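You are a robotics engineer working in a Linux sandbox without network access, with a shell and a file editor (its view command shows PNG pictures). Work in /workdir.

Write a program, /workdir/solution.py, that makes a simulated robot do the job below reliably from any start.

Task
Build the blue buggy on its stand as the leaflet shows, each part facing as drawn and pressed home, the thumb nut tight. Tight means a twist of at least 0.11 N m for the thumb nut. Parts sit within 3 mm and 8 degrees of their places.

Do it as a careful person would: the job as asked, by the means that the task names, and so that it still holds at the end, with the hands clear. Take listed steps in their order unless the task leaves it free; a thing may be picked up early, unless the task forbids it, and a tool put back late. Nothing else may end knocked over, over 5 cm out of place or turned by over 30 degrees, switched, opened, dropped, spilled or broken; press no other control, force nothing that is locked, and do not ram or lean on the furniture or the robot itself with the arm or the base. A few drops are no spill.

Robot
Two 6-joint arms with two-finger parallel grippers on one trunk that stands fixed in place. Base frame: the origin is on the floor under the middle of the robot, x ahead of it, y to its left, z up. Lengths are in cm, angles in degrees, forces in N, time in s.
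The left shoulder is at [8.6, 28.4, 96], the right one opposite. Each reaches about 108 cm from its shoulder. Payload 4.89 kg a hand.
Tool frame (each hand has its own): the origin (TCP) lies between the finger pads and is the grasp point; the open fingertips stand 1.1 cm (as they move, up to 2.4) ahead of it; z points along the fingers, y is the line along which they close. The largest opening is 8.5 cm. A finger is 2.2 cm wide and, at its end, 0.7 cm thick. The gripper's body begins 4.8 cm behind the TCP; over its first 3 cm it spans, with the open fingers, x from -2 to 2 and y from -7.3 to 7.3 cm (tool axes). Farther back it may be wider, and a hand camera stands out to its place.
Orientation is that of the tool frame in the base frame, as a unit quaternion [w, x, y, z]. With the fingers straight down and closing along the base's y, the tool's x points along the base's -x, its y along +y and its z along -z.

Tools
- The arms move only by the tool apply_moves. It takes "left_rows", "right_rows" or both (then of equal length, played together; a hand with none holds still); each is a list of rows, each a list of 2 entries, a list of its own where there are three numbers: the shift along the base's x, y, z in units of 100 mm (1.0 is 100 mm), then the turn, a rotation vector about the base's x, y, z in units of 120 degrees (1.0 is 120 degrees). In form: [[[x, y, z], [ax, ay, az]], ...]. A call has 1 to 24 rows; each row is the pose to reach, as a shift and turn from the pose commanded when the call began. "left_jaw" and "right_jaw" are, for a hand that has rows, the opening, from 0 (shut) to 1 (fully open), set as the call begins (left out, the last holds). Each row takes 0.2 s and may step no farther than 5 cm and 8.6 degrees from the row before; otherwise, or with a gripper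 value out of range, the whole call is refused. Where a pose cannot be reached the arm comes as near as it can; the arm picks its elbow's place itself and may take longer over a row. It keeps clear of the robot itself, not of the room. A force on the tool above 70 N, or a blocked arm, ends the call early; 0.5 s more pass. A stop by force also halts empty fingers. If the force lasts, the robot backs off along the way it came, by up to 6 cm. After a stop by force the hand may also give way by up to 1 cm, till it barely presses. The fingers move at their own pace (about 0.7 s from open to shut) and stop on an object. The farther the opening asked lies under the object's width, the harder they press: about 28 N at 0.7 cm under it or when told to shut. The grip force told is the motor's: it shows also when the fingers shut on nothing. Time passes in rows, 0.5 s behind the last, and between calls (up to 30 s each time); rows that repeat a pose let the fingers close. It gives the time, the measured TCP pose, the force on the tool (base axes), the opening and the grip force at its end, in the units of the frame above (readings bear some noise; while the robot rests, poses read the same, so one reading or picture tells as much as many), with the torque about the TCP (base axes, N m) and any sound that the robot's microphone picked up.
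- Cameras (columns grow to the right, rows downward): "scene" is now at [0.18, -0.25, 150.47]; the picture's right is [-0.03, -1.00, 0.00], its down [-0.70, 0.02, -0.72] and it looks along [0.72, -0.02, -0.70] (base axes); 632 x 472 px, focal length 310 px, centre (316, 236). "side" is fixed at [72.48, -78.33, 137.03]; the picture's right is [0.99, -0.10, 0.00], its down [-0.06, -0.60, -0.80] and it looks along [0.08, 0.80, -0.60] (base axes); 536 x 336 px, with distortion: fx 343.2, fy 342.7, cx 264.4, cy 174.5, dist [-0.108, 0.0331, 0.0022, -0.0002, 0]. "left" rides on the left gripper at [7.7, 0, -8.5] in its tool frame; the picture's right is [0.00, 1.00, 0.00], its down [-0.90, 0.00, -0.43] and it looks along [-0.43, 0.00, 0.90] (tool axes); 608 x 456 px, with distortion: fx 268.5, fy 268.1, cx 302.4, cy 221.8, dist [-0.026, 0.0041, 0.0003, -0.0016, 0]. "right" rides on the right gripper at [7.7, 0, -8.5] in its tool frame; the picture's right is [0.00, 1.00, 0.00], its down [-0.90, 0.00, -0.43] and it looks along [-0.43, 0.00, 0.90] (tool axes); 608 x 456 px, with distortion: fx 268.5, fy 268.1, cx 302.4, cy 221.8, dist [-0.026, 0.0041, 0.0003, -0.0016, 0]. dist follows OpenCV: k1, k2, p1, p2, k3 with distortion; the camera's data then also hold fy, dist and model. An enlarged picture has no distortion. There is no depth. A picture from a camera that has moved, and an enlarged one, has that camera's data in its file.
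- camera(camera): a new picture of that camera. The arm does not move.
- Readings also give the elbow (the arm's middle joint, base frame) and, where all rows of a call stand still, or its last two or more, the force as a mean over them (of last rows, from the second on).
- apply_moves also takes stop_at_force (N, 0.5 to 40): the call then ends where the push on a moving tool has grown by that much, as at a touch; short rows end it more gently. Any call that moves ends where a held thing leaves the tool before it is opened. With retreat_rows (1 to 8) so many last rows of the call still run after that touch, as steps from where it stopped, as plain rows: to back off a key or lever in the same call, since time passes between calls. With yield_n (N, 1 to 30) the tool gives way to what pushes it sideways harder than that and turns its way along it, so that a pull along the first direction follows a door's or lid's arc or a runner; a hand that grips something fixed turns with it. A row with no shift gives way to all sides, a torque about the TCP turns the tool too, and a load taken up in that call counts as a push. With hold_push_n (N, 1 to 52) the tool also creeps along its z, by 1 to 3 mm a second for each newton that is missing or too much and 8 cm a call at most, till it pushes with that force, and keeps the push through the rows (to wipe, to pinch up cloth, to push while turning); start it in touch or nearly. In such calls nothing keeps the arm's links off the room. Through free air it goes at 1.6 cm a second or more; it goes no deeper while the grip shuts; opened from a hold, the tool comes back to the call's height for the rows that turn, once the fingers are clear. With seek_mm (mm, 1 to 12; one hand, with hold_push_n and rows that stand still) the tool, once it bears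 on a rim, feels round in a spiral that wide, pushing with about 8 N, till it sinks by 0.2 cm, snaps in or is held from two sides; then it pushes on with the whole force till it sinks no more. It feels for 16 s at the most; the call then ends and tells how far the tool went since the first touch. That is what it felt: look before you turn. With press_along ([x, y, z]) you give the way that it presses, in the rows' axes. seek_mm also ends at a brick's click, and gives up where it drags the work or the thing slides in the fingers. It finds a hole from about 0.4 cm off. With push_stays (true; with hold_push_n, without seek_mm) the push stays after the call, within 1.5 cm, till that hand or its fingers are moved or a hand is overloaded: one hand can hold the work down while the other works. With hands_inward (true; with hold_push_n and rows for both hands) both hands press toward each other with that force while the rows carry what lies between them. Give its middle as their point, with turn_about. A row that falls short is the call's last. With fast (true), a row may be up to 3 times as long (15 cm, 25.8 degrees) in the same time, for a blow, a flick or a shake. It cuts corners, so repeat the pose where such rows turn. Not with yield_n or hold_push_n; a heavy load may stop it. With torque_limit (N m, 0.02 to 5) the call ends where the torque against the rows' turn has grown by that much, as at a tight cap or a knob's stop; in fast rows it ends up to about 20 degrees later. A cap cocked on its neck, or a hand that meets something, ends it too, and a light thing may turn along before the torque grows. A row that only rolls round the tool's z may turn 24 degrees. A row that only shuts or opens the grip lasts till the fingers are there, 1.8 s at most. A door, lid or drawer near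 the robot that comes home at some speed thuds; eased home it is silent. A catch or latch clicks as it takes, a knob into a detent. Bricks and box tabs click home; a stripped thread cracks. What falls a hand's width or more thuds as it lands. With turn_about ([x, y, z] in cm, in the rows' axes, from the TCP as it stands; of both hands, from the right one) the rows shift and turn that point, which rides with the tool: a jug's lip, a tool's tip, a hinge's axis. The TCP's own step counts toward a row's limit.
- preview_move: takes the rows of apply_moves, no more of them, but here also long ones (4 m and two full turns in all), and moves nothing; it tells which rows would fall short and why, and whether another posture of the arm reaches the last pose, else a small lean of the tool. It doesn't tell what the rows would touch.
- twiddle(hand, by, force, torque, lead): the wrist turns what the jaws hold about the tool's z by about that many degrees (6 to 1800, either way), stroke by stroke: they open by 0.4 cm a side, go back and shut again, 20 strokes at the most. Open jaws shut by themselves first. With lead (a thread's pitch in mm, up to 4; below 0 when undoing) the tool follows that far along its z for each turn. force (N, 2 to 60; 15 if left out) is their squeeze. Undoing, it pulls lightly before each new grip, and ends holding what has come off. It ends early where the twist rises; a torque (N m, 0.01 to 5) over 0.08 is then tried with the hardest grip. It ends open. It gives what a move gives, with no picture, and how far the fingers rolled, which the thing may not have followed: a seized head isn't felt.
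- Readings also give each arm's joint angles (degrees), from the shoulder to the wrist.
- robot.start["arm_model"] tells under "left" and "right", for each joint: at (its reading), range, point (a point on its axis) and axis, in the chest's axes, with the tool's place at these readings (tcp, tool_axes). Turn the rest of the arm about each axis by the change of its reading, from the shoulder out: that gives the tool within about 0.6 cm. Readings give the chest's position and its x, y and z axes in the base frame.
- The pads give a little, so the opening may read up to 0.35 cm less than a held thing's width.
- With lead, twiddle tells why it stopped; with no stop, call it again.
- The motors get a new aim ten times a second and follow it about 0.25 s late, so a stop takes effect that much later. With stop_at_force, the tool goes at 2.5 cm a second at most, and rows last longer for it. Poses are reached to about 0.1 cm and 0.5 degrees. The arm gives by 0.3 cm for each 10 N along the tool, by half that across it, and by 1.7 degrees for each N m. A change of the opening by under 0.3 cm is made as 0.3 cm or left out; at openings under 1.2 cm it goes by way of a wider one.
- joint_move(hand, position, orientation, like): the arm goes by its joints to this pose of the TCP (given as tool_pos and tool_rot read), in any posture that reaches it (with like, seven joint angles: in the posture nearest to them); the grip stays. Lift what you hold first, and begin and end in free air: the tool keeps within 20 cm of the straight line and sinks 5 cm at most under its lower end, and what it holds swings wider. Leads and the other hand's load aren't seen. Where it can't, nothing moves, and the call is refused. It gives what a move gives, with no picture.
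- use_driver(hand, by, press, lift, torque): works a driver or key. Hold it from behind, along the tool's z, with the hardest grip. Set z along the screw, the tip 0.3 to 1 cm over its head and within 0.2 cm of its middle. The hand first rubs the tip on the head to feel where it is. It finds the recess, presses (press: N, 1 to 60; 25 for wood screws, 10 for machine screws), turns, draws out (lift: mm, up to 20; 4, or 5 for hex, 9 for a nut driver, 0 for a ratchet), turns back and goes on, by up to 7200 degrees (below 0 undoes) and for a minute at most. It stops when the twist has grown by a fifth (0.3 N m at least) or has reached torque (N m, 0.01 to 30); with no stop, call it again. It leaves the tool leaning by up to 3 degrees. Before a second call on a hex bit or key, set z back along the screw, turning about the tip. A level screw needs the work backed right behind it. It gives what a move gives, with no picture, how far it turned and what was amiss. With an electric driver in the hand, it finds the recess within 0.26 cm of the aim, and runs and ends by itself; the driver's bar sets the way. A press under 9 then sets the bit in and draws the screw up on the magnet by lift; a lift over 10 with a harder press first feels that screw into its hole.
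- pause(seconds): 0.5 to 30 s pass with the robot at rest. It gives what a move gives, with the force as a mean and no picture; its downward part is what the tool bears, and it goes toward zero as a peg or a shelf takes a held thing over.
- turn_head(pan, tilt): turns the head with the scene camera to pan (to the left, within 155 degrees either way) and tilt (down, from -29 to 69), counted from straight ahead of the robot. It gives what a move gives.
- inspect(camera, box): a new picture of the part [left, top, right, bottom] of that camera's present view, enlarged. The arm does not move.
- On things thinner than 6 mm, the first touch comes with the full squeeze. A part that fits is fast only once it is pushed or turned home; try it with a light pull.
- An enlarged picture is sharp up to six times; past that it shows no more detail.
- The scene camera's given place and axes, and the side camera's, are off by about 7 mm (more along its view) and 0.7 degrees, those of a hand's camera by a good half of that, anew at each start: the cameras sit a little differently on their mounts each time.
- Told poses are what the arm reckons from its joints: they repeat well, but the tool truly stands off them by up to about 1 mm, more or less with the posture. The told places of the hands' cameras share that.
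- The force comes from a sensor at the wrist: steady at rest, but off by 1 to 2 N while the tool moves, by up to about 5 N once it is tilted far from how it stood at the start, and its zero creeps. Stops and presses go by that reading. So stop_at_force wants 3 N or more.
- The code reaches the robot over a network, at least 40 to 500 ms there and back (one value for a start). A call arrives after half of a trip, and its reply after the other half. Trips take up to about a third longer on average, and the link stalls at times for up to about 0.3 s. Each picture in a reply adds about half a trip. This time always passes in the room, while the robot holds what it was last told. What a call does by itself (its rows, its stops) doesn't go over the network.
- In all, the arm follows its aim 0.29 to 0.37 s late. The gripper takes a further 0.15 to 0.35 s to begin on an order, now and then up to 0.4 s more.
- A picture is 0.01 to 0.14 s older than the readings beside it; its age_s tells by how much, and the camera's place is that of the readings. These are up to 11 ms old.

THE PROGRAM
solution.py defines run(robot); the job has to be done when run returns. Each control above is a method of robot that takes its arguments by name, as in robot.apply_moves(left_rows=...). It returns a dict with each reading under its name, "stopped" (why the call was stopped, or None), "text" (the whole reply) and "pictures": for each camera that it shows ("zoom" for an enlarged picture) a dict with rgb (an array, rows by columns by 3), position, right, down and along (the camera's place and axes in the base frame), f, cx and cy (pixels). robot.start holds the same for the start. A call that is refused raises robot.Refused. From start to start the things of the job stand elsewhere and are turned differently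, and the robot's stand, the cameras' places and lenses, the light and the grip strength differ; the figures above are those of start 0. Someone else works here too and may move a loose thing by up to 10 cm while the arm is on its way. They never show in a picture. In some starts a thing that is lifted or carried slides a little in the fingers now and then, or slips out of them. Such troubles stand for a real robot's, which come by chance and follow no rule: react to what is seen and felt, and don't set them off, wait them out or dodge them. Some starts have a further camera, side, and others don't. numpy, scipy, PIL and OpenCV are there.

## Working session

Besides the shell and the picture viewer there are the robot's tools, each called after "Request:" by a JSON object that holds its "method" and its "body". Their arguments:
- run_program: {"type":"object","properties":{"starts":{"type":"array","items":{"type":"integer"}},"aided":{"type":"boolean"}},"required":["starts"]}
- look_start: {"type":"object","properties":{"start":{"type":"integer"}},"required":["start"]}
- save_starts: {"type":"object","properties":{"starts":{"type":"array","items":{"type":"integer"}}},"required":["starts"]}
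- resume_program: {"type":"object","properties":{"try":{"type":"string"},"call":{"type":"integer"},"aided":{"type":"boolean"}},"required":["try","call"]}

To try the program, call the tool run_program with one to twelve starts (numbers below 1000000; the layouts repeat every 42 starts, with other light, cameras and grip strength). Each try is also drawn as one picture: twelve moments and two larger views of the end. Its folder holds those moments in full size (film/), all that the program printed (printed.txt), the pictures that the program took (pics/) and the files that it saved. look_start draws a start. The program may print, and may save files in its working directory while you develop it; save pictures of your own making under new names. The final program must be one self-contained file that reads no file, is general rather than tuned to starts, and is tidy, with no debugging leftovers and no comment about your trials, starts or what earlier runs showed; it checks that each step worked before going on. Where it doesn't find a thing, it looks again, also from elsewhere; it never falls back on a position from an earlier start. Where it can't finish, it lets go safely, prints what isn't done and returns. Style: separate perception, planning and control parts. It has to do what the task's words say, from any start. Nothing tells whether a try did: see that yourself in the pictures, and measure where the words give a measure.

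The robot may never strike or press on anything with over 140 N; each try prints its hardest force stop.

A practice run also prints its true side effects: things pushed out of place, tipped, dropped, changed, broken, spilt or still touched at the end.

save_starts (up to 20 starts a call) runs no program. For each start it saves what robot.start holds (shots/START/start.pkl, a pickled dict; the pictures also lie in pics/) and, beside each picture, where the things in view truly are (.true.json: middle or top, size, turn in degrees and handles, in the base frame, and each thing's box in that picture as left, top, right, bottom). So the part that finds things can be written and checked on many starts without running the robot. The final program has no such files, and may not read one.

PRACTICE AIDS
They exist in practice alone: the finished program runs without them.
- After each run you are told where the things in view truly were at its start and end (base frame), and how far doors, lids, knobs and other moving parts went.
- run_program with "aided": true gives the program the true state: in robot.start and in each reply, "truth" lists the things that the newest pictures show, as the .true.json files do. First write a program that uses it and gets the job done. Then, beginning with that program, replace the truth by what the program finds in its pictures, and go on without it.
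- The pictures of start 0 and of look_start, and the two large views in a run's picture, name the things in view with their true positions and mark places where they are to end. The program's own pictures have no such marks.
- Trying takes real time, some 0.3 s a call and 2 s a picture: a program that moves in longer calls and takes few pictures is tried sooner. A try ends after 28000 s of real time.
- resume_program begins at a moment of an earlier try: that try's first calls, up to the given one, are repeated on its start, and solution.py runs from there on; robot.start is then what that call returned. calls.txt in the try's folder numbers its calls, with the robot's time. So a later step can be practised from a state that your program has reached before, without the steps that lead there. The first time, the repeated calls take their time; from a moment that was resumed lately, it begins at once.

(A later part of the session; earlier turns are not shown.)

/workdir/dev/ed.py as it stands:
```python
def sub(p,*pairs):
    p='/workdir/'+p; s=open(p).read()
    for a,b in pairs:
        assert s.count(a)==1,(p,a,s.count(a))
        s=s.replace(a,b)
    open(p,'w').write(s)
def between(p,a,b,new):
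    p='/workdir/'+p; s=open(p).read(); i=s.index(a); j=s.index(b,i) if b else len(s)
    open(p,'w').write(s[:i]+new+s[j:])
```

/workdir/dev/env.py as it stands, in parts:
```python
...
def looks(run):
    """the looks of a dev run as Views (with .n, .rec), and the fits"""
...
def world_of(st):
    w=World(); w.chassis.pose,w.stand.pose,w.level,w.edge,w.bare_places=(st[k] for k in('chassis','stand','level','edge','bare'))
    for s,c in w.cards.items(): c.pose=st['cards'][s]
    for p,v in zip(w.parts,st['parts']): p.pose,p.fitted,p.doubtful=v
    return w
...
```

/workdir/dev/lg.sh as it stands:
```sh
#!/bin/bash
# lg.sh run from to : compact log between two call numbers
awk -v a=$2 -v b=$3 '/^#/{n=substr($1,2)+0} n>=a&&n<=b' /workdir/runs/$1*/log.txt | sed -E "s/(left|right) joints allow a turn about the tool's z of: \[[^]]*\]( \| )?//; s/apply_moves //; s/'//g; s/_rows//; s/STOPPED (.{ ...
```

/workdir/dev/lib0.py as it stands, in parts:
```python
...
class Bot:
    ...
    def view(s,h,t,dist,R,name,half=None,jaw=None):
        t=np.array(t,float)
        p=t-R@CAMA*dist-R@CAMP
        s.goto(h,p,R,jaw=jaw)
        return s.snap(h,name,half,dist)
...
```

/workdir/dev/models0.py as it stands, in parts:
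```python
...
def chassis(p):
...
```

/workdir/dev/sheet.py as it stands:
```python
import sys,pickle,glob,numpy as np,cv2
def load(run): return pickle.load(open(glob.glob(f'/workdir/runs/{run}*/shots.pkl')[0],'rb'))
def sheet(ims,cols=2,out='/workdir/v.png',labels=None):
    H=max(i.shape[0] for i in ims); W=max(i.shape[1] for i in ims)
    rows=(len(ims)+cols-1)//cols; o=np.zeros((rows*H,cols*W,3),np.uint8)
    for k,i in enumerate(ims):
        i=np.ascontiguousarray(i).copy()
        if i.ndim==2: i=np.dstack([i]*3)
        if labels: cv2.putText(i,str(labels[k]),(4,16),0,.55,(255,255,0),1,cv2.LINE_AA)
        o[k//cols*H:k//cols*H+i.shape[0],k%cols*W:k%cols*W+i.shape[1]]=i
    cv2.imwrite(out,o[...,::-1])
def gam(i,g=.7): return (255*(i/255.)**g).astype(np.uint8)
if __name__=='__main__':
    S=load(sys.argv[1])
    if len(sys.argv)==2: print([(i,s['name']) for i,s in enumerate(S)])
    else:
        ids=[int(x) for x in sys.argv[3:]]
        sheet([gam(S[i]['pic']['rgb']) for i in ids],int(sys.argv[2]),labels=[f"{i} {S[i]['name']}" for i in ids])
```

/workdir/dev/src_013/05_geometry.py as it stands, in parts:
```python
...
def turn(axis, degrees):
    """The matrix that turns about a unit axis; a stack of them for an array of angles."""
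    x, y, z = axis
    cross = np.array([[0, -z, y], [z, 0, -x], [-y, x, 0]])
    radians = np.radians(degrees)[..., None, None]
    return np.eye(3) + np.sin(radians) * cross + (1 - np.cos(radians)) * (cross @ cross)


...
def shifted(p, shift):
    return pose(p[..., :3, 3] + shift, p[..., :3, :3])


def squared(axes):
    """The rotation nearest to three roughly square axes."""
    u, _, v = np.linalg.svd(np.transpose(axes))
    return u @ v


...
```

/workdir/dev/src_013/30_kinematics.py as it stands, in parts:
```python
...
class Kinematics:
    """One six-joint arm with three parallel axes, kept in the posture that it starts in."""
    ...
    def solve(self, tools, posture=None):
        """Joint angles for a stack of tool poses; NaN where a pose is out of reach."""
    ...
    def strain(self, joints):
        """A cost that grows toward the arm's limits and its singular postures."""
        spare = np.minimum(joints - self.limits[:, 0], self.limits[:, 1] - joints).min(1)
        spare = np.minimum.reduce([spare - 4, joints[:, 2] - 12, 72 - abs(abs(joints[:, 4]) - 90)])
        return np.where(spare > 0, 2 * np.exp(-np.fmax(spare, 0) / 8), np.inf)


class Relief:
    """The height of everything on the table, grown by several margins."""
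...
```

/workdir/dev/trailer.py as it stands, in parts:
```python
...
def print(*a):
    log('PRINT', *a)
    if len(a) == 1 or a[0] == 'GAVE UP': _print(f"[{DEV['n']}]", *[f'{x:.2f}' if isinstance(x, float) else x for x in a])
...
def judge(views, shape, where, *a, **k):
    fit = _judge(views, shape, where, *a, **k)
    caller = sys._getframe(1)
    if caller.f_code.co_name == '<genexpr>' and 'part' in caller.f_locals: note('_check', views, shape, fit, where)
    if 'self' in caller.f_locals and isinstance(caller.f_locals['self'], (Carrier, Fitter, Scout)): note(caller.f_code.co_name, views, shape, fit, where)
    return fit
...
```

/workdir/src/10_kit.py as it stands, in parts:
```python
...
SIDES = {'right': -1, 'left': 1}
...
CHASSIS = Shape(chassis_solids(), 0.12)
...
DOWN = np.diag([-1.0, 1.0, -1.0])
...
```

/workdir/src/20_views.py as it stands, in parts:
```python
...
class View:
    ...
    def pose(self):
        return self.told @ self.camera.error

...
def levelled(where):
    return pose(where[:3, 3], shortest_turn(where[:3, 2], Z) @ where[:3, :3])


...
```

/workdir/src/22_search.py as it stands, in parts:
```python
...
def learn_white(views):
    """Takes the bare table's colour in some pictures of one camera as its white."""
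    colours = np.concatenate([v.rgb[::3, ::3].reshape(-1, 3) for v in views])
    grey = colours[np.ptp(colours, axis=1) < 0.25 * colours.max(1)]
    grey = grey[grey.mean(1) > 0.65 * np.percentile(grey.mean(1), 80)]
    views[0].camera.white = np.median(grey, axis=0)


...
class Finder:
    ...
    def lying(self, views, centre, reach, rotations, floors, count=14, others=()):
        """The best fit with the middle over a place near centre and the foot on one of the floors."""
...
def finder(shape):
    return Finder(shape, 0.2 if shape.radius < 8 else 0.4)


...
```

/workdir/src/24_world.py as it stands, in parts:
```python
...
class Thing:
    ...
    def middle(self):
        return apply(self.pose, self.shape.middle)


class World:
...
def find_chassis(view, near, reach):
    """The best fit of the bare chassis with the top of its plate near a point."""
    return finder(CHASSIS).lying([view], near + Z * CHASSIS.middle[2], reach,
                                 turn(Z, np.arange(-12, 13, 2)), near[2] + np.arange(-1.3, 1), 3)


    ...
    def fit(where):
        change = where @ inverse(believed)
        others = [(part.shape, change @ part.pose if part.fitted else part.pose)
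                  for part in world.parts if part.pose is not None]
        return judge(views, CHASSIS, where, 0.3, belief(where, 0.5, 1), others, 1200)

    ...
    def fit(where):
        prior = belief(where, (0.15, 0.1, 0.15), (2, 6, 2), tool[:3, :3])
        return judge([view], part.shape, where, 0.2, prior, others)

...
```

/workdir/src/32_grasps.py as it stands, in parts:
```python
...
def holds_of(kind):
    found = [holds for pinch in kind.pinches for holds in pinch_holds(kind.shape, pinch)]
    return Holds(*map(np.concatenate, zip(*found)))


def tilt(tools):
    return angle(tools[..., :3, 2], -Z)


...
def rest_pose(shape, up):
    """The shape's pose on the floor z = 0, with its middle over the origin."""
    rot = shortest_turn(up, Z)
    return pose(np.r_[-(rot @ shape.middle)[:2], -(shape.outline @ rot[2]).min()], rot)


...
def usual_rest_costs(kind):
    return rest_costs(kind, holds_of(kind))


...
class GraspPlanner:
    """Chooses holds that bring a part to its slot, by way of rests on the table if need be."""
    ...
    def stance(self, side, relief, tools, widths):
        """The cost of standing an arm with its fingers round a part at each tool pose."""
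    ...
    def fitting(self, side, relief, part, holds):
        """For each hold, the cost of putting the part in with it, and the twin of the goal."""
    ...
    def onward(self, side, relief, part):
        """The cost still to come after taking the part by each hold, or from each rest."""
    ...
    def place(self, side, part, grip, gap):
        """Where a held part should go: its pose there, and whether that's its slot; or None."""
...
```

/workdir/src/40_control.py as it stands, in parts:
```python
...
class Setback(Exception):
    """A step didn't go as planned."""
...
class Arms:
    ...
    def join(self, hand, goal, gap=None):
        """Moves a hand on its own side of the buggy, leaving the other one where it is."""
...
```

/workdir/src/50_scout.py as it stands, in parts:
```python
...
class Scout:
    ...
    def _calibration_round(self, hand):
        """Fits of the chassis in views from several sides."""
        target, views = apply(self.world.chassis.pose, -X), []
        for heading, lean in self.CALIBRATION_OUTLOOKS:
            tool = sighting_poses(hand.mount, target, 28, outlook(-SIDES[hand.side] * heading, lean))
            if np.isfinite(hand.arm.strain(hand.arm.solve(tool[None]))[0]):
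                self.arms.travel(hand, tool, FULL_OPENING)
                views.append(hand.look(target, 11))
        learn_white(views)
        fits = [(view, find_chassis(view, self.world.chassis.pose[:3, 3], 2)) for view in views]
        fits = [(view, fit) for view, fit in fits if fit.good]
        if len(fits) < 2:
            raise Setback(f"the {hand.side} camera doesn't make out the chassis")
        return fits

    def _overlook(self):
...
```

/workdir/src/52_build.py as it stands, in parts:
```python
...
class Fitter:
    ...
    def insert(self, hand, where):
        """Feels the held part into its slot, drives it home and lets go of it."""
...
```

View /workdir/v.png

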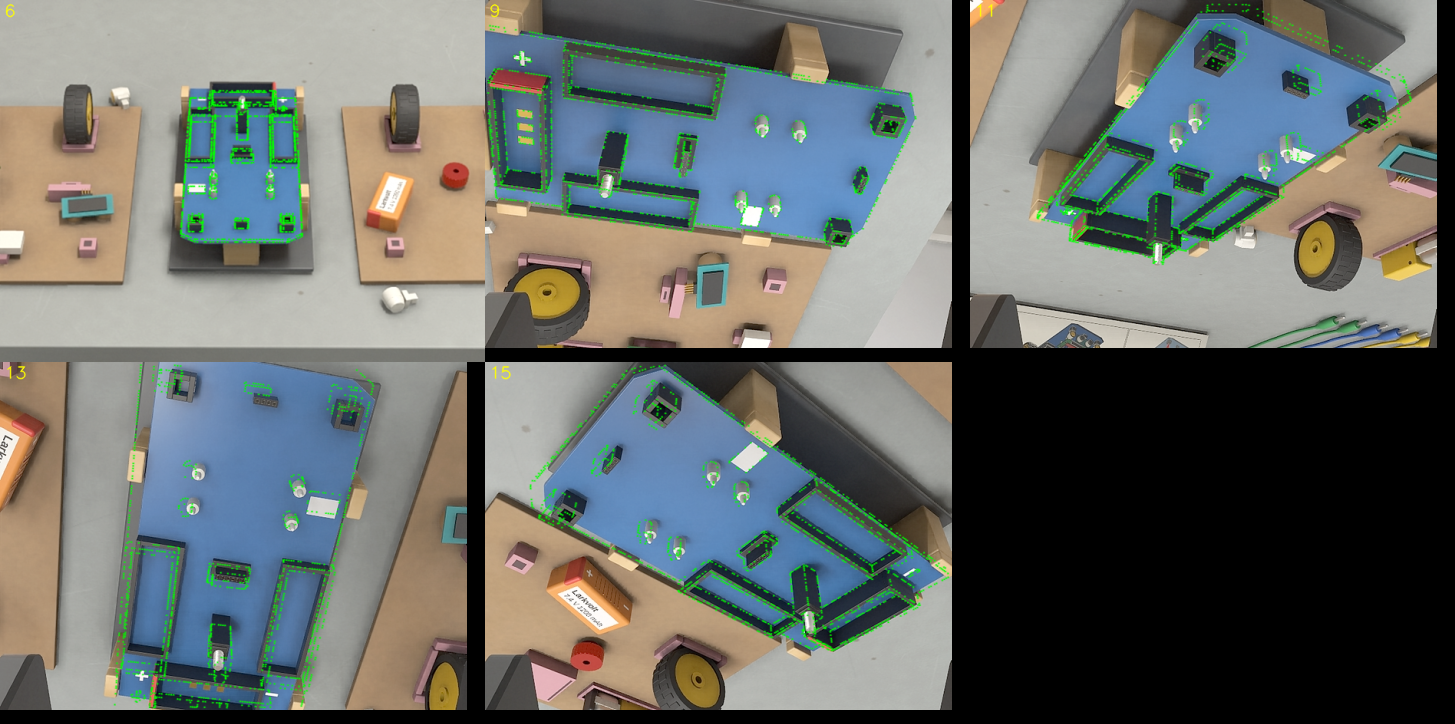

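```bash
cd /workdir; cat > /tmp/e.py <<'EOF'
import sys; sys.path.insert(0,'/workdir/dev')
from ed import *
between('src/24_world.py','def find_chassis(','def track_chassis','''def find_chassis(view, near, reach):
    """The best fit of the bare chassis with the top of its plate near a point."""
    best = finder(CHASSIS).lying([view], near + Z * CHASSIS.middle[2], reach,
                                 turn(Z, np.arange(-12, 13, 2)), near[2] + np.arange(-2.1, 2, 0.6), 4)
    for shares in ((-0.04, -0.02, 0, 0.02, 0.04), (-0.01, 0, 0.01)):
        starts = [shifted(levelled(best.pose), share * (best.pose[:3, 3] - view.eye))
                  for share in shares]
        best = max(best, *(judge([view], CHASSIS, start, 0.3) for start in starts),
                   key=lambda fit: fit.edges)
    return best


''')
EOF
python3 /tmp/e.py; cat > dev/c1.py <<'EOF'
from env import *
for run in sys.argv[1:]:
    V,F=looks(run)
    ns=[f[0][0] for f in F if f[2]=='find_chassis']
    v0=V[ns[0]]; 
    for side in ('right','left'):
        vs=[V[n] for n in ns if V[n].rec['side']==side]
        if vs:
            for v in vs: v.camera=vs[0].camera
            learn_white(vs)
    first=[f for f in F if f[2]=='find_chassis'][0][3]
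    t=time.time(); f=find_chassis(v0,np.r_[first[:2,3]+[1,-1],78.7],4); out=f'{run} scene e{f.edges:.2f} {f.pose[:3,3]} t{tilt(f.pose@pose(rot=DOWN)):.1f} |'
    near=f.pose[:3,3]
    for n in ns[1:]:
        g=find_chassis(V[n],near,2.5); out+=f' {g.edges:.2f} z{g.pose[2,3]:.1f}'
    print(out, f'{time.time()-t:.0f}s')
EOF
cd dev; python3 c1.py 017_start{0,1,2,3,5,6,7,8} 012_start4
```

```text
017_start0 scene e0.73 [77.18  0.81 79.85] t0.7 | 0.78 z78.6 0.76 z78.5 0.74 z78.8 0.72 z78.7 0.71 z78.4 0.22 z80.3 0.68 z78.4 0.69 z78.3 4s
017_start1 scene e0.67 [77.93  0.26 80.53] t0.5 | 0.81 z78.8 0.80 z78.9 0.79 z78.7 0.29 z80.8 2s
017_start2 scene e0.70 [83.52  5.93 78.52] t0.3 | 0.79 z79.6 0.75 z79.5 0.75 z79.6 0.72 z79.6 0.79 z78.4 0.29 z79.8 0.76 z78.1 0.79 z78.4 4s
017_start3 scene e0.71 [77.45 -5.78 80.39] t0.6 | 0.79 z79.2 0.76 z79.1 0.76 z79.2 0.74 z79.2 0.78 z78.2 0.70 z78.1 0.72 z78.2 0.29 z81.0 4s
017_start5 scene e0.72 [82.88  1.12 79.05] t0.1 | 0.80 z79.3 0.78 z79.3 0.77 z79.3 0.75 z79.3 0.79 z78.3 0.36 z79.0 0.75 z78.3 0.78 z78.3 4s
017_start6 scene e0.71 [79.28  4.13 78.53] t0.4 | 0.80 z78.6 0.80 z78.5 0.80 z78.6 0.79 z78.6 0.80 z78.8 0.76 z78.8 0.76 z78.7 0.80 z78.7 4s
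017_start7 scene e0.68 [79.29 -1.15 79.89] t0.8 | 0.80 z78.8 0.79 z78.8 0.79 z78.8 0.78 z78.8 0.78 z78.7 0.75 z78.6 0.75 z78.6 0.78 z78.6 3s
017_start8 scene e0.66 [79.29  0.61 79.03] t0.8 | 0.74 z78.9 0.74 z78.9 0.74 z78.9 0.71 z78.9 0.77 z79.3 0.71 z79.1 0.74 z79.5 0.76 z79.3 4s
012_start4 scene e0.67 [79.49 -3.95 78.14] t0.5 | 0.77 z79.1 0.75 z79.0 0.74 z79.1 0.72 z79.1 0.74 z78.7 0.68 z78.9 0.74 z78.5 0.76 z78.7 4s
```

```bash
cd /workdir; cat > /tmp/e.py <<'EOF'
import sys; sys.path.insert(0,'/workdir/dev')
from ed import *
sub('src/24_world.py',('''    best = finder(CHASSIS).lying([view], near + Z * CHASSIS.middle[2], reach,
                                 turn(Z, np.arange(-12, 13, 2)), near[2] + np.arange(-2.1, 2, 0.6), 4)
''','''    floors = near[2] - 0.3 + np.linspace(-0.7, 0.7, 7) * min(reach, 3)
    best = finder(CHASSIS).lying([view], near + Z * CHASSIS.middle[2], reach,
                                 turn(Z, np.arange(-12, 13, 2)), floors, 4)
'''),
('def track_chassis','''def sight_chassis(views, near):
    """The views in which the bare chassis is clearly made out, each with its own fit."""
    fits = [find_chassis(view, near, 3) for view in views]
    near = max(fits, key=lambda fit: fit.edges).pose[:3, 3]
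    fits = [fit if fit.edges > 0.65 else find_chassis(view, near, 0.8)
            for view, fit in zip(views, fits)]
    return [(view, fit) for view, fit in zip(views, fits) if fit.edges > 0.55]


def track_chassis'''))
sub('src/50_scout.py',('''        fits = [(view, find_chassis(view, self.world.chassis.pose[:3, 3], 2)) for view in views]
        fits = [(view, fit) for view, fit in fits if fit.good]
        if len(fits) < 2:
            raise Setback(f"the {hand.side} camera doesn't make out the chassis")
        return fits
''','''        sightings = sight_chassis(views, self.world.chassis.pose[:3, 3])
        if len(sightings) < 2:
            raise Setback(f"the {hand.side} camera doesn't make out the chassis")
        return sightings
'''))
sub('dev/c1.py',('''    for n in ns[1:]:
        g=find_chassis(V[n],near,2.5); out+=f' {g.edges:.2f} z{g.pose[2,3]:.1f}'
''','''    for side in ('right','left'):
        vs=[V[n] for n in dict.fromkeys(ns) if V[n].rec['side']==side]
        for v,g in sight_chassis(vs,near) if vs else []: out+=f' {g.edges:.2f} z{g.pose[2,3]:.1f}'
'''))
EOF
python3 /tmp/e.py; cd dev; python3 c1.py 017_start{0,1,2,3,5,6,7,8} 012_start4
```

```text
017_start0 scene e0.73 [77.18  0.81 79.85] t0.7 | 0.78 z78.6 0.76 z78.5 0.74 z78.8 0.72 z78.7 0.71 z78.4 0.63 z78.3 0.68 z78.4 0.69 z78.3 5s
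017_start1 scene e0.68 [77.92  0.26 80.54] t0.5 | 0.81 z78.8 0.80 z78.9 0.79 z78.7 0.78 z78.9 3s
017_start2 scene e0.70 [83.51  5.93 78.53] t0.3 | 0.79 z79.6 0.75 z79.5 0.75 z79.6 0.72 z79.6 0.79 z78.4 0.73 z78.7 0.76 z78.1 0.79 z78.4 4s
017_start3 scene e0.71 [77.43 -5.78 80.41] t0.6 | 0.79 z79.2 0.76 z79.1 0.76 z79.2 0.74 z79.2 0.78 z78.2 0.70 z78.1 0.72 z78.2 0.75 z78.1 4s
017_start5 scene e0.72 [82.88  1.12 79.05] t0.1 | 0.80 z79.3 0.78 z79.3 0.77 z79.3 0.75 z79.3 0.79 z78.3 0.71 z78.3 0.75 z78.3 0.78 z78.3 5s
017_start6 scene e0.72 [79.27  4.13 78.53] t0.4 | 0.80 z78.6 0.80 z78.5 0.80 z78.6 0.79 z78.6 0.80 z78.8 0.76 z78.8 0.76 z78.7 0.80 z78.7 4s
017_start7 scene e0.68 [79.29 -1.15 79.89] t0.8 | 0.80 z78.8 0.79 z78.8 0.79 z78.8 0.78 z78.8 0.78 z78.7 0.75 z78.6 0.75 z78.6 0.78 z78.6 4s
017_start8 scene e0.66 [79.29  0.61 79.03] t0.8 | 0.74 z78.9 0.74 z78.9 0.74 z78.9 0.71 z78.9 0.77 z79.3 0.71 z79.1 0.74 z79.5 0.76 z79.3 4s
012_start4 scene e0.67 [79.59 -3.96 78.05] t0.6 | 0.77 z79.1 0.75 z79.0 0.74 z79.1 0.72 z79.1 0.74 z78.7 0.68 z78.9 0.74 z78.5 0.76 z78.7 4s
```

```bash
cd /workdir; cat > dev/ev.sh <<'EOF'
#!/bin/bash
# ev.sh run from to [width]: only events
/workdir/dev/lg.sh $1 $2 $3 ${4:-190} | grep -E "FIT|PRINT|PICK|PLACE|STOP|heard|jaw: 0.0|==|seek|twiddle" | grep -v "None inspect"
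EOF
chmod +x dev/ev.sh; dev/ev.sh 017_start7 420 560
```

```text
   FIT pick receiver [421] e0.82 p0.82 n399 [64.83 -7.11 74.61] up [-1.   -0.   -0.02] [-0.   -0.02 -0.01  0.32 -0.26  0.02]
#424 1008.1 {right: 1, right_jaw: 0.0} -> [64.88, -6.95, 77.1] F[1.8, 0.4, 1.0] gap 2.6  
   FIT find_in_hand receiver [426] e0.79 p0.85 n343 [64.81 -7.08 78.08] up [-1.   -0.01  0.01] [-0.    0.    0.01  0.88 -0.73  0.12]
   PLACE slot=False [65.24 -7.15 74.68] up [-1.  0.  0.] tilt 6
   FIT find_in_hand receiver [428] e0.77 p0.83 n344 [64.86 -6.99 76.69] up [-1.    0.    0.01] [-0.    0.    0.   -0.04 -0.39 -0.09]
== locate receiver
   FIT find_near receiver [435, 438] e0.80 p0.71 n800 [64.87 -7.09 74.59] up [-1. -0.  0.] [ 0.04 -0.01 -0.08 -0.15 -0.41  0.  ]
   FIT find_near receiver [435, 438, 441] e0.78 p0.54 n1200 [64.86 -7.09 74.6 ] up [-1. -0. -0.] [-0.    0.    0.    0.15  0.37  0.16]
   PICK receiver right cost 24.0 hold 1.8 w 2.58 open 4.1 tilt 7 at [-2.48  0.   -0.33]
   FIT pick receiver [446] e0.81 p0.80 n400 [64.85 -7.08 74.59] up [-1. -0.  0.] [-0.02  0.02 -0.   -0.1  -0.21 -0.07]
#449 1055.3 {right: 1, right_jaw: 0.0} -> [64.91, -7.11, 77.06] F[1.2, -0.2, 0.7] gap 2.6  
   FIT find_in_hand receiver [451] e0.80 p0.84 n343 [64.85 -7.09 78.05] up [-1.   -0.    0.01] [ 0.03 -0.    0.04 -0.1  -0.44 -0.06]
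   PLACE slot=False [65.24 -7.15 74.68] up [-1.  0.  0.] tilt 7
   FIT find_in_hand receiver [453] e0.80 p0.85 n342 [64.84 -6.98 76.72] up [-1. -0. -0.] [-0.    0.    0.01  0.03  0.21  0.02]
== locate receiver
   FIT find_near receiver [460, 463] e0.82 p0.73 n800 [64.86 -7.05 74.59] up [-1. -0.  0.] [ 0.01  0.01 -0.05  0.15 -0.13  0.24]
   FIT find_near receiver [460, 463, 466] e0.76 p0.55 n1200 [64.85 -7.06 74.62] up [-1.   -0.01  0.  ] [-0.01 -0.01  0.03 -0.42 -0.03 -0.19]
   PICK receiver right cost 24.0 hold 1.8 w 2.58 open 4.1 tilt 8 at [-2.48  0.   -0.33]
   FIT pick receiver [471] e0.81 p0.81 n400 [64.84 -7.04 74.61] up [-1.   -0.01  0.01] [-0.01  0.02 -0.   -0.02 -0.42 -0.1 ]
#474 1099.7 {right: 1, right_jaw: 0.0} -> [64.94, -7.05, 77.13] F[1.8, 0.7, 1.2] gap 2.6  
   FIT find_in_hand receiver [476] e0.80 p0.85 n344 [64.81 -6.97 78.1 ] up [-1.   -0.    0.01] [-0.03  0.02 -0.01  0.23  0.26 -0.15]
   PLACE slot=False [65.24 -7.15 74.68] up [-1.  0.  0.] tilt 8
   FIT find_in_hand receiver [478] e0.81 p0.85 n344 [64.86 -7.07 76.69] up [-1.    0.   -0.01] [-0.01  0.    0.    0.17  0.3  -0.01]
== locate receiver
   FIT find_near receiver [485, 488] e0.80 p0.73 n800 [64.88 -6.98 74.58] up [ 1.   -0.    0.01] [  0.02  -0.02  -0.11 173.54 -46.43   0.7 ]
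   FIT find_near receiver [485, 488, 490] e0.77 p0.52 n1198 [64.87 -6.99 74.61] up [1.   0.01 0.  ] [-0.01 -0.01  0.02 -0.6   0.42 -0.03]
   PICK receiver right cost 45.9 hold 3.4 w 2.58 open 4.1 tilt 53 at [ 2.    0.   -2.12]
   FIT pick receiver [494] e0.83 p0.77 n379 [64.87 -6.97 74.63] up [1.   0.01 0.  ] [ 0.01  0.02  0.03  0.28 -0.19 -0.05]
#497 1142.4 {right: 1, right_jaw: 0.0} -> [63.25, -6.49, 76.67] F[2.6, 0.7, 1.3] gap 2.6  
   FIT find_in_hand receiver [499] e0.82 p0.82 n175 [64.87 -6.89 78.14] up [ 1.   -0.   -0.03] [-0.02  0.01  0.02  0.87  1.83  0.03]
   PLACE slot=False [64.83 -7.04 74.73] up [ 0.  0. -1.] tilt 36
   FIT find_in_hand receiver [502] e0.88 p0.07 n207 [64.91 -7.07 77.18] up [ 0.02 -0.   -1.  ] [-0.    0.    0.02  0.58  0.65 -0.14]
== locate receiver
   FIT find_near receiver [509, 512] e0.75 p0.78 n800 [64.82 -7.06 75.06] up [ 0.01 -0.01 -1.  ] [ 0.01  0.01 -0.15 -0.18  0.71 -0.11]
   FIT find_near receiver [509, 512, 515] e0.73 p0.80 n1200 [64.84 -7.08 75.11] up [-0. -0. -1.] [ 0.02 -0.02  0.05 -0.1  -0.65  0.05]
   PICK receiver right cost 28.8 hold 3.2 w 2.58 open 4.1 tilt 45 at [-2.05  0.   -2.05]
   FIT pick receiver [518] e0.84 p0.15 n225 [64.74 -7.01 75.14] up [-0.01 -0.   -1.  ] [-0.09  0.07  0.03 -0.2  -0.33 -0.02]
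#521 1189.3 {right: 1, right_jaw: 0.0} -> [66.19, -8.42, 76.81] F[0.2, 3.5, 2.1] gap 2.6  
   FIT find_in_hand receiver [523] e0.86 p0.19 n200 [64.73 -7.01 78.67] up [-0.   -0.01 -1.  ] [ 0.    0.    0.01  0.02  0.01 -0.27]
   PLACE slot=False [65.26 -7.04 74.68] up [-1.  0.  0.] tilt 45
   FIT find_in_hand receiver [526] e0.80 p0.83 n201 [64.91 -7.03 76.6 ] up [-1.  0.  0.] [-0.   -0.    0.    0.16 -0.05  0.01]
== locate receiver
   FIT find_near receiver [532, 535] e0.82 p0.72 n800 [64.91 -7.07 74.62] up [-1. -0.  0.] [ 0.06 -0.01 -0.06 -0.34 -0.2   0.84]
   FIT find_near receiver [532, 535, 537] e0.78 p0.61 n1169 [64.9  -7.07 74.64] up [1.   0.01 0.02] [ -0.01  -0.     0.02 179.84   3.21   1.82]
   PICK receiver right cost 46.0 hold 3.4 w 2.58 open 4.1 tilt 53 at [ 2.    0.   -2.12]
   FIT pick receiver [541] e0.84 p0.79 n377 [64.91 -7.04 74.63] up [1.   0.   0.01] [ 0.    0.03 -0.01  0.15  0.4  -0.15]
#544 1234.4 {right: 1, right_jaw: 0.0} -> [63.21, -6.99, 76.63] F[2.7, 1.4, 1.1] gap 2.6  
   FIT find_in_hand receiver [546] e0.83 p0.82 n205 [64.89 -6.98 78.18] up [ 1.   -0.    0.01] [-0.01 -0.    0.05  0.15  0.17 -0.08]
   PLACE slot=False [64.83 -7.04 74.73] up [ 0.  0. -1.] tilt 37
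   FIT find_in_hand receiver [549] e0.88 p0.06 n206 [64.88 -7.09 77.23] up [-0.01 -0.   -1.  ] [ 0.01 -0.01  0.01 -0.32 -0.35 -0.06]
== locate receiver
   FIT find_near receiver [556, 559] e0.77 p0.79 n800 [64.8  -7.02 75.06] up [ 0. -0. -1.] [ 0.    0.01 -0.15 -0.15  0.19  0.4 ]
```

```bash
cd /workdir; cat dev/p1.py | head -30; cat src/30_kinematics.py; grep -E "PICK rec|PLACE|===== install (rec|dist)|heard" runs/017_start3/log.txt | sed -n '/install rec/,/install dist/p' | cut -c1-150;  for s in 5 6 2; do echo $s; grep -E "PICK rec|PLACE|===== install (rec|dist)|PRINT rec" runs/017_start$s/log.txt | sed -n '/install rec/,/install dist/p' | cut -c1-150 | head -24; done
```

```text
from env import *
def scene(run):
    S,ch,G,cards=dataset(run); n=int(run.split('start')[1]); st=pickle.load(open(f'/workdir/shots/{n}/start.pkl','rb'))
    w=World(); w.set_up(levelled(ch)); w.edge=find_table_edge(S[1]['v'],w)
    for s in cards: w.cards[s].pose=cards[s]
    for name,h,T,vs in G:
        c=[p for p in w.parts if p.kind is KINDS[name] and p.pose is None]
        p=max(c,key=lambda p:p.slot.side==h); p.pose=T
    S[0]['v'].camera.error=inverse(S[1]['v'].told)@ch@inverse(judge([S[1]['v']],CHASSIS,ch,.3).pose)@S[1]['v'].pose
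    w.bare_places=find_bare_places([s['v'] for s in S[1:4]],w)
    chest=pose(st['chest position'],squared(st['chest axes']))
    return w,{s:Kinematics(st['arm_model'][s],chest) for s in SIDES}
if __name__=='__main__':
  for run in sys.argv[1:]:
    w,arms=scene(run); print(run,'edge',w.edge-w.chassis.pose[0,3],len(w.bare_places)); P=GraspPlanner(w,arms)
    t=time.time(); Relief(w); print('relief',time.time()-t)
    for p in w.parts:
        for hop in range(4):
            t=time.time(); k=P.pick(p)
            if k is None: print(p.slot.name,'NO PICK'); break
            T=k.twin@k.hold.poses; t1=time.time()
            r=P.place(k.side,p,Holds(k.hold.poses[None],np.array([k.hold.widths]),np.array([k.hold.costs])))
            print(f'{p.slot.name:16s}{k.side:6s} cost {k.cost:.1f} hold {k.hold.costs:.1f} w {k.hold.widths:.2f} open {k.opening:.1f} tilt {tilt(T):.0f} at {k.hold.poses[:3,3]}','->',r and (r[0],r[1][:3,3],round(tilt(r[1]@k.hold.poses)),r[1][2,:3]),f'{t1-t:.1f}s {time.time()-t1:.1f}s',flush=True)
            if r is None: break
            p.pose=r[1]
            if r[0]: break
        p.pose=w.goal(p); p.fitted=True


# ======================================================================================
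# Planning
# ======================================================================================

def cone(axis, a, b, value, sign):
    """The angle about the axis that brings the dot product of a and b to the value."""
    fixed = (a @ axis) * (b @ axis)
    along, across = dot(a, b) - fixed, dot(np.cross(axis, a), b)
    ratio = (value - fixed) / np.hypot(along, across)
    opening = np.arccos(np.where(abs(ratio) <= 1, ratio, np.nan))
    return np.degrees(np.arctan2(across, along) + sign * opening)


class Kinematics:
    """One six-joint arm with three parallel axes, kept in the posture that it starts in."""

    def __init__(self, model, chest):
        joints = np.flatnonzero(norm(np.array(model['axis'])) > 0.5)
        self.start, self.limits = (np.array(model[k])[joints] for k in ('at', 'range'))
        self.points = apply(chest, np.array(model['point'])[joints])
        self.axes = unit(np.array(model['axis'])[joints]) @ chest[:3, :3].T
        self.tool = chest @ pose(model['tcp'], squared(model['tool_axes']))
        self.wrist = self.points[5] + self.axes[5] * ((self.points[4] - self.points[5]) @ self.axes[5])
        self.posture = min(itertools.product(BOTH, repeat=3), key=lambda signs: np.nan_to_num(
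            norm(self.solve(self.tool[None], signs)[0] - self.start), nan=np.inf))

    def forward(self, joints):
        """The tool's poses, and a point on each joint, for rows of joint angles."""
        chain, points = np.eye(4)[None].repeat(len(joints), 0), []
        for point, axis, change in zip(self.points, self.axes, (joints - self.start).T):
            points.append(apply(chain, point[None])[:, 0])
            rot = turn(axis, change)
            chain = chain @ pose(point - rot @ point, rot)
        return chain @ self.tool, np.stack(points, 1)

    def solve(self, tools, posture=None):
        """Joint angles for a stack of tool poses; NaN where a pose is out of reach."""
        shoulder, flip, elbow = posture or self.posture
        points, axes, hinge = self.points, self.axes, self.axes[1]
        change = tools @ inverse(self.tool)
        wrist = apply(change, self.wrist[None])[:, 0] - points[0]
        pan = cone(axes[0], hinge, wrist, hinge @ (self.wrist - points[0]), shoulder)
        back = turn(axes[0], -pan)
        rest = back @ change[:, :3, :3]
        bend = cone(axes[4], axes[5], hinge, rest @ axes[5] @ hinge, flip)
        roll = swing(axes[5], hinge @ rest, hinge @ turn(axes[4], bend))
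        pitch = rest @ turn(axes[5], -roll) @ turn(axes[4], -bend)
        flat = np.eye(3) - np.outer(hinge, hinge)
        span = (rotate(back, wrist) + points[0] - pitch @ (self.wrist - points[3]) - points[1]) @ flat
        upper, fore = (points[2] - points[1]) @ flat, (points[3] - points[2]) @ flat
        fold = cone(axes[2], fore, upper, (dot(span, span) - upper @ upper - fore @ fore) / 2, elbow)
        lift = swing(hinge, upper + turn(axes[2], fold) @ fore, span)
        nod = (swing(hinge, axes[4], pitch @ axes[4]) - lift - fold * (axes[2] @ hinge)) \
            * (axes[3] @ hinge)
        middle = self.limits.mean(1)
        joints = (self.start + np.c_[pan, lift, fold, nod, bend, roll] - middle + 180) % 360
        joints += middle - 180
        joints[~np.all((joints >= self.limits[:, 0]) & (joints <= self.limits[:, 1]), 1)] = np.nan
        return joints

    def strain(self, joints):
        """A cost that grows toward the arm's limits and its singular postures."""
        spare = np.minimum(joints - self.limits[:, 0], self.limits[:, 1] - joints).min(1)
        spare = np.minimum.reduce([spare - 4, joints[:, 2] - 12, 72 - abs(abs(joints[:, 4]) - 90)])
        return np.where(spare > 0, 2 * np.exp(-np.fmax(spare, 0) / 8), np.inf)


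class Relief:
    """The height of everything on the table, grown by several margins."""

    CELL, MARGINS = 0.1, (0.08, 0.2, 0.35, 0.6, 1.2)

    def __init__(self, world, *but):
        self.corner = np.array([world.edge - 12, world.chassis.pose[1, 3] - 64])
        heights = np.full((680, 1280), world.level, np.float32)
        heights[:int(11 / self.CELL)] = 0
        for shape, where in world.things(*but):
            for solid, planes in zip(shape.solids, shape.solid_planes):
                self._raise(heights, apply(where, solid.corners), planes @ inverse(where), solid)
        self.grown = [self._grow(heights, margin / self.CELL) + margin for margin in self.MARGINS]
        self.roof = self._grow(self.grown[-1][::10, ::10].copy(), 5)

    @staticmethod
    def _grow(heights, cells):
        size = 2 * round(cells) + 1
        return cv2.dilate(heights, cv2.getStructuringElement(cv2.MORPH_ELLIPSE, (size, size)))

    def _raise(self, heights, corners, planes, solid):
        """Draws one convex solid."""
        low, high = (np.clip((end[:2] - self.corner) / self.CELL, 0, heights.shape).astype(int)
                     for end in (corners.min(0) - solid.rounding, corners.max(0) + solid.rounding + 0.1))
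        window = heights[low[0]:high[0], low[1]:high[1]]
        centres = self.corner + (grid(*map(np.arange, low, high)) + 0.5) * self.CELL
        slopes = np.where(abs(planes[:, 2]) < 1e-4, 1e-4, planes[:, 2])
        levels = -(centres @ planes[:, :2].T + planes[:, 3] - 0.02) / slopes
        top, bottom = levels[:, slopes > 0].min(1), levels[:, slopes < 0].max(1)
        np.maximum(window, np.where(top >= bottom, top, 0).reshape(window.shape), out=window)

    def _above(self, heights, points, cell):
        cells = ((points[..., :2] - self.corner) / cell).astype(np.int32)
        cells = np.clip(cells, 0, np.array(heights.shape, np.int32) - 1)
        return np.all(points[..., 2] > heights[cells[..., 0], cells[..., 1]], axis=-1)

    def room(self, poses, points, least=0):
        """For each pose, how many of the margins the points that it carries keep."""
        kept = np.zeros(len(poses), int)
        for start in range(0, len(poses), 300):
            clear = np.arange(start, min(start + 300, len(poses)))
            placed = apply(poses[clear].astype(np.float32), points.astype(np.float32))
            for level in range(least, len(self.grown)):
                above = self._above(self.grown[level], placed, self.CELL)
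                clear, placed = clear[above], placed[above]
                kept[clear] = level + 1
        return kept

    def clears(self, points, radius):
        """Whether balls around each set of points stay above everything near them."""
        return self._above(self.roof, points - radius * Z, 10 * self.CELL)


def hull_points(solids, spacing):
    """Points along the solids' edges and over their faces."""
    points = []
    for solid in solids:
        for triangle in solid.corners[ConvexHull(solid.corners).simplices]:
            count = int(norm(triangle - np.roll(triangle, 1, 0)).max() / spacing * 2) + 1
            shares = grid(*[np.arange(count + 1) / count] * 2)
            shares = shares[shares.sum(1) < 1.001]
            points.append(np.c_[shares, 1 - shares.sum(1)] @ triangle)
    points = np.concatenate([solid.corners for solid in solids] + points)
    first = np.unique(np.rint(points / spacing), axis=0, return_index=True)[1]
    return np.concatenate([solid.corners for solid in solids] + [points[first]])


@lru_cache(256)
def gripper_points(gap, sweep):
    """Points on the fingers, and on the rest of the hand, as it opens from a gap by a sweep."""
    return hull_points(finger_solids(gap, sweep), 0.4), hull_points(hand_solids(gap + sweep), 1.3)


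def all_gripper_points(gap):
    return np.concatenate(gripper_points(round(float(gap), 1), 0))
===== install receiver from call 439 real 1491
   PICK receiver right cost 59.7 hold 7.7 w 2.35 open 3.8 tilt 38 at [ 2.18 -1.29 -0.43]
   PLACE slot=False [65.11 -4.26 75.41] up [ 0. -1.  0.] tilt 53
   PICK receiver right cost 38.3 hold 7.7 w 2.35 open 3.8 tilt 53 at [-2.18  1.29 -0.43]
   PLACE slot=False [64.38 -3.83 74.81] up [-1.  0.  0.] tilt 38
   PICK receiver left cost 16.0 hold 0.9 w 2.58 open 4.1 tilt 55 at [-1.76  0.    1.8 ]
   PLACE None
   PICK receiver right cost 19.0 hold 0.9 w 2.58 open 3.2 tilt 61 at [-1.51  0.    2.02]
   PLACE slot=True [79.06 -5.19 80.96] up [-0.  0.  1.] tilt 30
===== install distance sensor from call 564 real 1837
5
===== install receiver from call 661 real 1782
   PICK receiver right cost 35.1 hold 7.3 w 2.35 open 2.9 tilt 46 at [ 1.99 -1.57 -0.43]
   PLACE slot=False [69.59 -0.42 75.34] up [ 0. -1.  0.] tilt 45
   PICK receiver right cost 12.5 hold 2.2 w 1.38 open 2.9 tilt 53 at [ 0.   -1.44  2.36]
   PLACE slot=True [84.02  0.16 80.89] up [-0.  0.  1.] tilt 38
PRINT receiver: it has shifted in the fingers
   PICK receiver right cost 12.3 hold 2.2 w 1.38 open 2.9 tilt 52 at [ 0.   -1.44  2.36]
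   PLACE slot=True [84.02  0.16 80.89] up [-0.  0.  1.] tilt 37
PRINT receiver left 0.57
PRINT receiver left after push 0.54
PRINT receiver left after seek 0.24
PRINT receiver force 12 True left -0.03
===== install distance sensor from call 739 real 1995
6
===== install receiver from call 420 real 1326
   PICK receiver right cost 44.7 hold 3.2 w 2.58 open 4.1 tilt 45 at [ 2.05  0.   -2.05]
   PLACE slot=False [67.79 -7.07 74.71] up [ 0.  0. -1.] tilt 46
PRINT receiver: the right arm fell short (stopped in row 12 (right hand): the held thing left the tool; the commanded pose is now the measured one)
   PICK receiver right cost 31.9 hold 3.9 w 2.58 open 4.1 tilt 60 at [-2.06  0.   -2.23]
   PLACE slot=False [68.22 -7.07 74.65] up [-1.  0.  0.] tilt 30
   PICK receiver right cost 22.2 hold 3.9 w 2.58 open 4.1 tilt 29 at [-2.06  0.    2.23]
   PLACE slot=True [78.79  4.93 80.8 ] up [-0. -0.  1.] tilt 62
PRINT receiver: it has shifted in the fingers
   PICK receiver right cost 22.3 hold 3.9 w 2.58 open 4.1 tilt 31 at [-2.06  0.    2.23]
   PLACE slot=True [78.79  4.93 80.8 ] up [-0. -0.  1.] tilt 61
PRINT receiver left 0.59
PRINT receiver left after push 0.34
PRINT receiver force 12 True left 0.08
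===== install distance sensor from call 515 real 1537
2
===== install receiver from call 493 real 1568
   PICK receiver right cost 15.3 hold 1.8 w 2.58 open 3.2 tilt 46 at [-1.91  0.    1.91]
   PLACE slot=True [83.8   5.06 80.79] up [0. 0. 1.] tilt 45
PRINT receiver: the right arm fell short (stopped in row 6 (right hand): the held thing left the tool; the commanded pose is now the measured one)
   PICK receiver right cost 44.9 hold 1.6 w 1.38 open 2.9 tilt 45 at [ 0.   -2.08 -2.08]
   PLACE slot=False [69.7   5.06 74.69] up [ 0.  0. -1.] tilt 45
PRINT receiver: the right arm fell short (stopped in row 12 (right hand): the held thing left the tool; the commanded pose is now the measured one)
   PICK receiver left cost 52.6 hold 6.5 w 2.35 open 3.8 tilt 15 at [ 1.13  1.89 -0.43]
   PLACE slot=False [69.91  5.43 75.24] up [0. 1. 0.] tilt 15
   PICK receiver left cost 45.0 hold 1.2 w 1.38 open 2.9 tilt 52 at [ 0.    1.67 -2.18]
   PLACE slot=False [69.7   5.06 74.69] up [ 0.  0. -1.] tilt 38
   PICK receiver left cost 30.6 hold 3.2 w 2.58 open 4.1 tilt 45 at [-2.05  0.   -2.05]
   PLACE slot=False [70.11  5.17 74.64] up [-1.  0.  0.] tilt 45
   PICK receiver left cost 25.9 hold 0.6 w 2.58 open 4.1 tilt 5 at [-2.28  0.   -0.3 ]
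   PLACE slot=False [70.11  4.95 74.64] up [-1.  0.  0.] tilt 6
   PICK receiver left cost 25.8 hold 1.8 w 2.58 open 4.1 tilt 7 at [-2.48  0.   -0.33]
   PLACE slot=False [70.11  4.95 74.64] up [-1.  0.  0.] tilt 7
   PICK receiver left cost 25.8 hold 1.8 w 2.58 open 4.1 tilt 7 at [-2.48  0.   -0.33]
   PLACE slot=False [70.11  4.95 74.64] up [-1.  0.  0.] tilt 8
   PICK receiver left cost 25.8 hold 1.8 w 2.58 open 4.1 tilt 7 at [-2.48  0.   -0.33]
   PLACE slot=False [70.11  4.95 74.64] up [-1.  0.  0.] tilt 7
   PICK receiver left cost 25.8 hold 1.8 w 2.58 open 4.1 tilt 7 at [-2.48  0.   -0.33]
   PLACE slot=False [70.11  4.95 74.64] up [-1.  0.  0.] tilt 7
   PICK receiver left cost 25.8 hold 1.8 w 2.58 open 4.1 tilt 7 at [-2.48  0.   -0.33]
```

```bash
cd /workdir; cat >> dev/env.py <<'EOF'
def planner_of(st):
    w=world_of(st); s=st['start']; chest=pose(s['chest position'],squared(s['chest axes']))
    return w,GraspPlanner(w,{k:Kinematics(s['arm_model'][k],chest) for k in SIDES})
def state_at(run,n):
    d=glob.glob(f'/workdir/runs/{run}*')[0]; L,F=pickle.load(open(d+'/looks.pkl','rb'))
    return min((r for r in L if r['n']>=n),key=lambda r:r['n'])
EOF
cat > dev/r1.py <<'EOF'
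from env import *
w,P=planner_of(state_at('017_start7',446)['state']); p=w.parts[9]
print(p.pose, w.edge, w.chassis.pose[:3,3], P.arms['right'].limits.T)
bp=w.bare_places; print(len(bp))
im=np.zeros((23,101),int)
for x,y in bp: im[int(round(x-w.edge-.6)),int(round(50-y+w.chassis.pose[1,3]))]=1
print('\n'.join(''.join('#' if c else '.' for c in r) for r in im[::-1]))
relief=Relief(w,p); H=holds_of(p.kind)
for side in SIDES:
    fit=P.fitting(side,relief,p,H)[0]; held,lying=P.onward(side,relief,p); print(side,'lying',lying)
    R=usual_rest_costs(p.kind)
    st=P.stance(side,relief,p.pose@H.poses,H.widths)
    for k in np.argsort(R[1]+fit+H.costs)[:10]:
        T=p.pose@H.poses[k]; j=P.arms[side].solve(T[None])
        print(k,f'rest {R[1][k]:.1f} fit {fit[k]:.1f} hold {H.costs[k]:.1f} here {st[k]:.1f} tilt {tilt(T):.0f} z',T[:3,2],'x',T[:3,0],j[0].round(),P.arms[side].strain(j))
EOF
cd dev; python3 r1.py
```

```text
[[-0.    0.25  0.97 65.28]
 [ 0.    0.97 -0.25 -7.2 ]
 [-1.   -0.   -0.   74.6 ]
 [ 0.    0.    0.    1.  ]] 61.23397366645209 [78.33 -0.04 78.69] [[-170.  -95.    2.  -66. -170. -175.]
 [ 170.  112.  164.  273.  170.  175.]]
360
.....................................................................................................
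.....................................................................................................
.....................................................................................................
.....................................................................................................
....##############.........................................................................#######...
....##############.........................................................................#######...
....##############.........................................................................######....
....##############.........................................................................######....
....##############.........................................................................######....
....##############.........................................................................#####.....
....##############.........................................................................#####.....
.....#############.........................................................................#####.....
.....#############........................................................................#####......
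.....#############.......................................................................######......
......############...................................................................##########......
......############..................................................................##########.......
......############..................................................................##########.......
.......###########.................................................................###########.......
.......############.........................##.....########.......................###########........
.......############.........................#################......##...........#############........
.....................................................................................................
.....................................................................................................
.....................................................................................................
right lying [55.35 22.16 43.61 43.61 38.76]
8456 rest 5.7 fit 4.5 hold 2.1 here inf tilt 60 z [-0.84  0.22 -0.5 ] x [-0.48  0.13  0.87] [11. 79. 21. 43. 68. 13.] [0.62]
8322 rest 4.4 fit 6.7 hold 3.2 here inf tilt 53 z [-0.77  0.2  -0.61] x [-0.59  0.15  0.8 ] [11. 71. 35. 57. 70. 16.] [0.11]
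8466 rest 3.9 fit 9.1 hold 1.4 here inf tilt 60 z [-0.84  0.22 -0.5 ] x [-0.48  0.13  0.87] [11. 78. 23. 44. 68. 13.] [0.49]
8333 rest 4.4 fit 9.7 hold 0.9 here inf tilt 53 z [-0.77  0.2  -0.61] x [-0.59  0.15  0.8 ] [11. 70. 37. 58. 70. 16.] [0.09]
8455 rest 3.9 fit 7.6 hold 3.4 here inf tilt 60 z [-0.84  0.22 -0.5 ] x [-0.48  0.13  0.87] [11. 80. 20. 42. 68. 13.] [0.72]
8196 rest 1.7 fit 10.1 hold 3.2 here inf tilt 45 z [-0.69  0.18 -0.7 ] x [-0.68  0.18  0.71] [12. 64. 47. 69. 72. 19.] [0.03]
8457 rest 9.2 fit 5.1 hold 0.9 here inf tilt 60 z [-0.84  0.22 -0.5 ] x [-0.48  0.13  0.87] [11. 79. 22. 44. 68. 13.] [0.54]
8332 rest 2.6 fit 10.8 hold 2.0 here inf tilt 53 z [-0.77  0.2  -0.61] x [-0.59  0.15  0.8 ] [11. 70. 37. 57. 70. 16.] [0.09]
8133 rest 1.7 fit 10.7 hold 3.2 here inf tilt 45 z [-0.69  0.18 -0.7 ] x [ 0.68 -0.18 -0.71] [  12.   64.   47.   69.   72. -161.] [0.54]
8581 rest 11.1 fit 4.3 hold 0.9 here inf tilt 68 z [-0.89  0.24 -0.38] x [-0.37  0.1   0.93] [nan nan nan nan nan nan] [inf]
left lying [55.35 22.16 43.61 43.61 38.76]
8456 rest 5.7 fit 4.5 hold 2.1 here inf tilt 60 z [-0.84  0.22 -0.5 ] x [-0.48  0.13  0.87] [nan nan nan nan nan nan] [inf]
8322 rest 4.4 fit 6.7 hold 3.2 here inf tilt 53 z [-0.77  0.2  -0.61] x [-0.59  0.15  0.8 ] [nan nan nan nan nan nan] [inf]
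8466 rest 3.9 fit 9.1 hold 1.4 here inf tilt 60 z [-0.84  0.22 -0.5 ] x [-0.48  0.13  0.87] [nan nan nan nan nan nan] [inf]
8333 rest 4.4 fit 9.7 hold 0.9 here inf tilt 53 z [-0.77  0.2  -0.61] x [-0.59  0.15  0.8 ] [nan nan nan nan nan nan] [inf]
8455 rest 3.9 fit 7.6 hold 3.4 here inf tilt 60 z [-0.84  0.22 -0.5 ] x [-0.48  0.13  0.87] [nan nan nan nan nan nan] [inf]
8196 rest 1.7 fit 10.1 hold 3.2 here inf tilt 45 z [-0.69  0.18 -0.7 ] x [-0.68  0.18  0.71] [nan nan nan nan nan nan] [inf]
8457 rest 9.2 fit 5.1 hold 0.9 here inf tilt 60 z [-0.84  0.22 -0.5 ] x [-0.48  0.13  0.87] [nan nan nan nan nan nan] [inf]
8332 rest 2.6 fit 10.8 hold 2.0 here inf tilt 53 z [-0.77  0.2  -0.61] x [-0.59  0.15  0.8 ] [nan nan nan nan nan nan] [inf]
8133 rest 1.7 fit 10.7 hold 3.2 here inf tilt 45 z [-0.69  0.18 -0.7 ] x [ 0.68 -0.18 -0.71] [nan nan nan nan nan nan] [inf]
8581 rest 11.1 fit 4.3 hold 0.9 here inf tilt 68 z [-0.89  0.24 -0.38] x [-0.37  0.1   0.93] [nan nan nan nan nan nan] [inf]
```

```bash
cd /workdir; cat > dev/r2.py <<'EOF'
from env import *
rec=state_at('017_start7',451); w,P=planner_of(rec['state']); p=w.parts[9]
relief=Relief(w,p); H=holds_of(p.kind); side='right'
held,lying=P.onward(side,relief,p); R=usual_rest_costs(p.kind); ahead=H.costs+held
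ch=np.argsort(R[1]+ahead)[:60]; print((R[1]+ahead)[ch])
flat=rest_pose(p.shape,-X)
for spot in ([65.3,-7.1],[65.3,-2],[70,-38],[72,-44],[70,38]):
  for side in SIDES:
    st=pose(np.r_[spot,74.],turn(Z,np.arange(0,360,15)))@flat
    c=np.array([P.stance(side,relief,st@H.poses[k],H.widths[k].repeat(24))+ahead[k] for k in ch[:30]])
    print(spot,side,c.min(0).round().clip(0,99).astype(int))
print(P.place('right',p,rec['grip'],rec['gap']))
EOF
cd dev; python3 r2.py
```

```text
[12.16 14.29 14.43 14.9  14.95 14.97 15.07 15.3  15.63 16.2  16.41 16.57 16.8  17.13 17.49 17.49 18.05 18.09 18.15 18.16 20.21 20.57 20.8  21.24 21.65 22.23 22.3  22.6  23.01 23.15 23.4  23.86 23.92
 23.92 23.95 23.95 23.95 23.95 23.95 23.97 23.97 23.97 23.97 24.02 24.02 24.02 24.02 24.07 24.07 24.07 24.07 24.09 24.09 24.09 24.09 24.09 24.09 24.09 24.09 24.13]
[65.3, -7.1] right [99 99 99 99 99 99 99 99 13 13 12 12 13 16 16 13 12 13 13 13 12 12 20 99]
[65.3, -7.1] left [99 99 99 99 99 99 99 99 13 14 16 14 13 12 13 13 13 14 20 23 99 99 99 99]
[65.3, -2] right [99 99 99 99 99 99 99 99 13 13 12 12 13 16 16 13 12 12 99 99 99 99 99 99]
[65.3, -2] left [99 99 99 99 99 99 99 99 12 13 16 16 13 12 13 13 13 12 99 99 99 99 99 99]
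[70, -38] right [15 15 13 14 14 12 13 13 12 12 13 16 16 13 12 13 13 13 12 12 12 12 12 14]
[70, -38] left [99 99 99 99 99 99 20 15 16 16 16 13 99 99 99 99 99 99 99 99 99 99 99 99]
[72, -44] right [15 15 13 12 12 12 13 13 12 12 14 16 14 12 12 13 13 12 12 12 12 12 15 15]
[72, -44] left [99 99 99 99 99 99 99 99 16 99 99 99 99 99 99 99 99 99 99 99 99 99 99 99]
[70, 38] right [99 99 99 99 99 99 99 99 99 99 99 99 99 13 16 16 16 15 20 99 99 99 99 99]
[70, 38] left [15 14 12 12 12 12 12 13 13 13 12 13 16 16 13 12 12 13 13 14 14 12 13 15]
(array([[ 0.  ,  0.26,  0.97, 65.24],
       [-0.  ,  0.97, -0.26, -7.15],
       [-1.  ,  0.  ,  0.  , 74.68],
       [ 0.  ,  0.  ,  0.  ,  1.  ]]), False)
```

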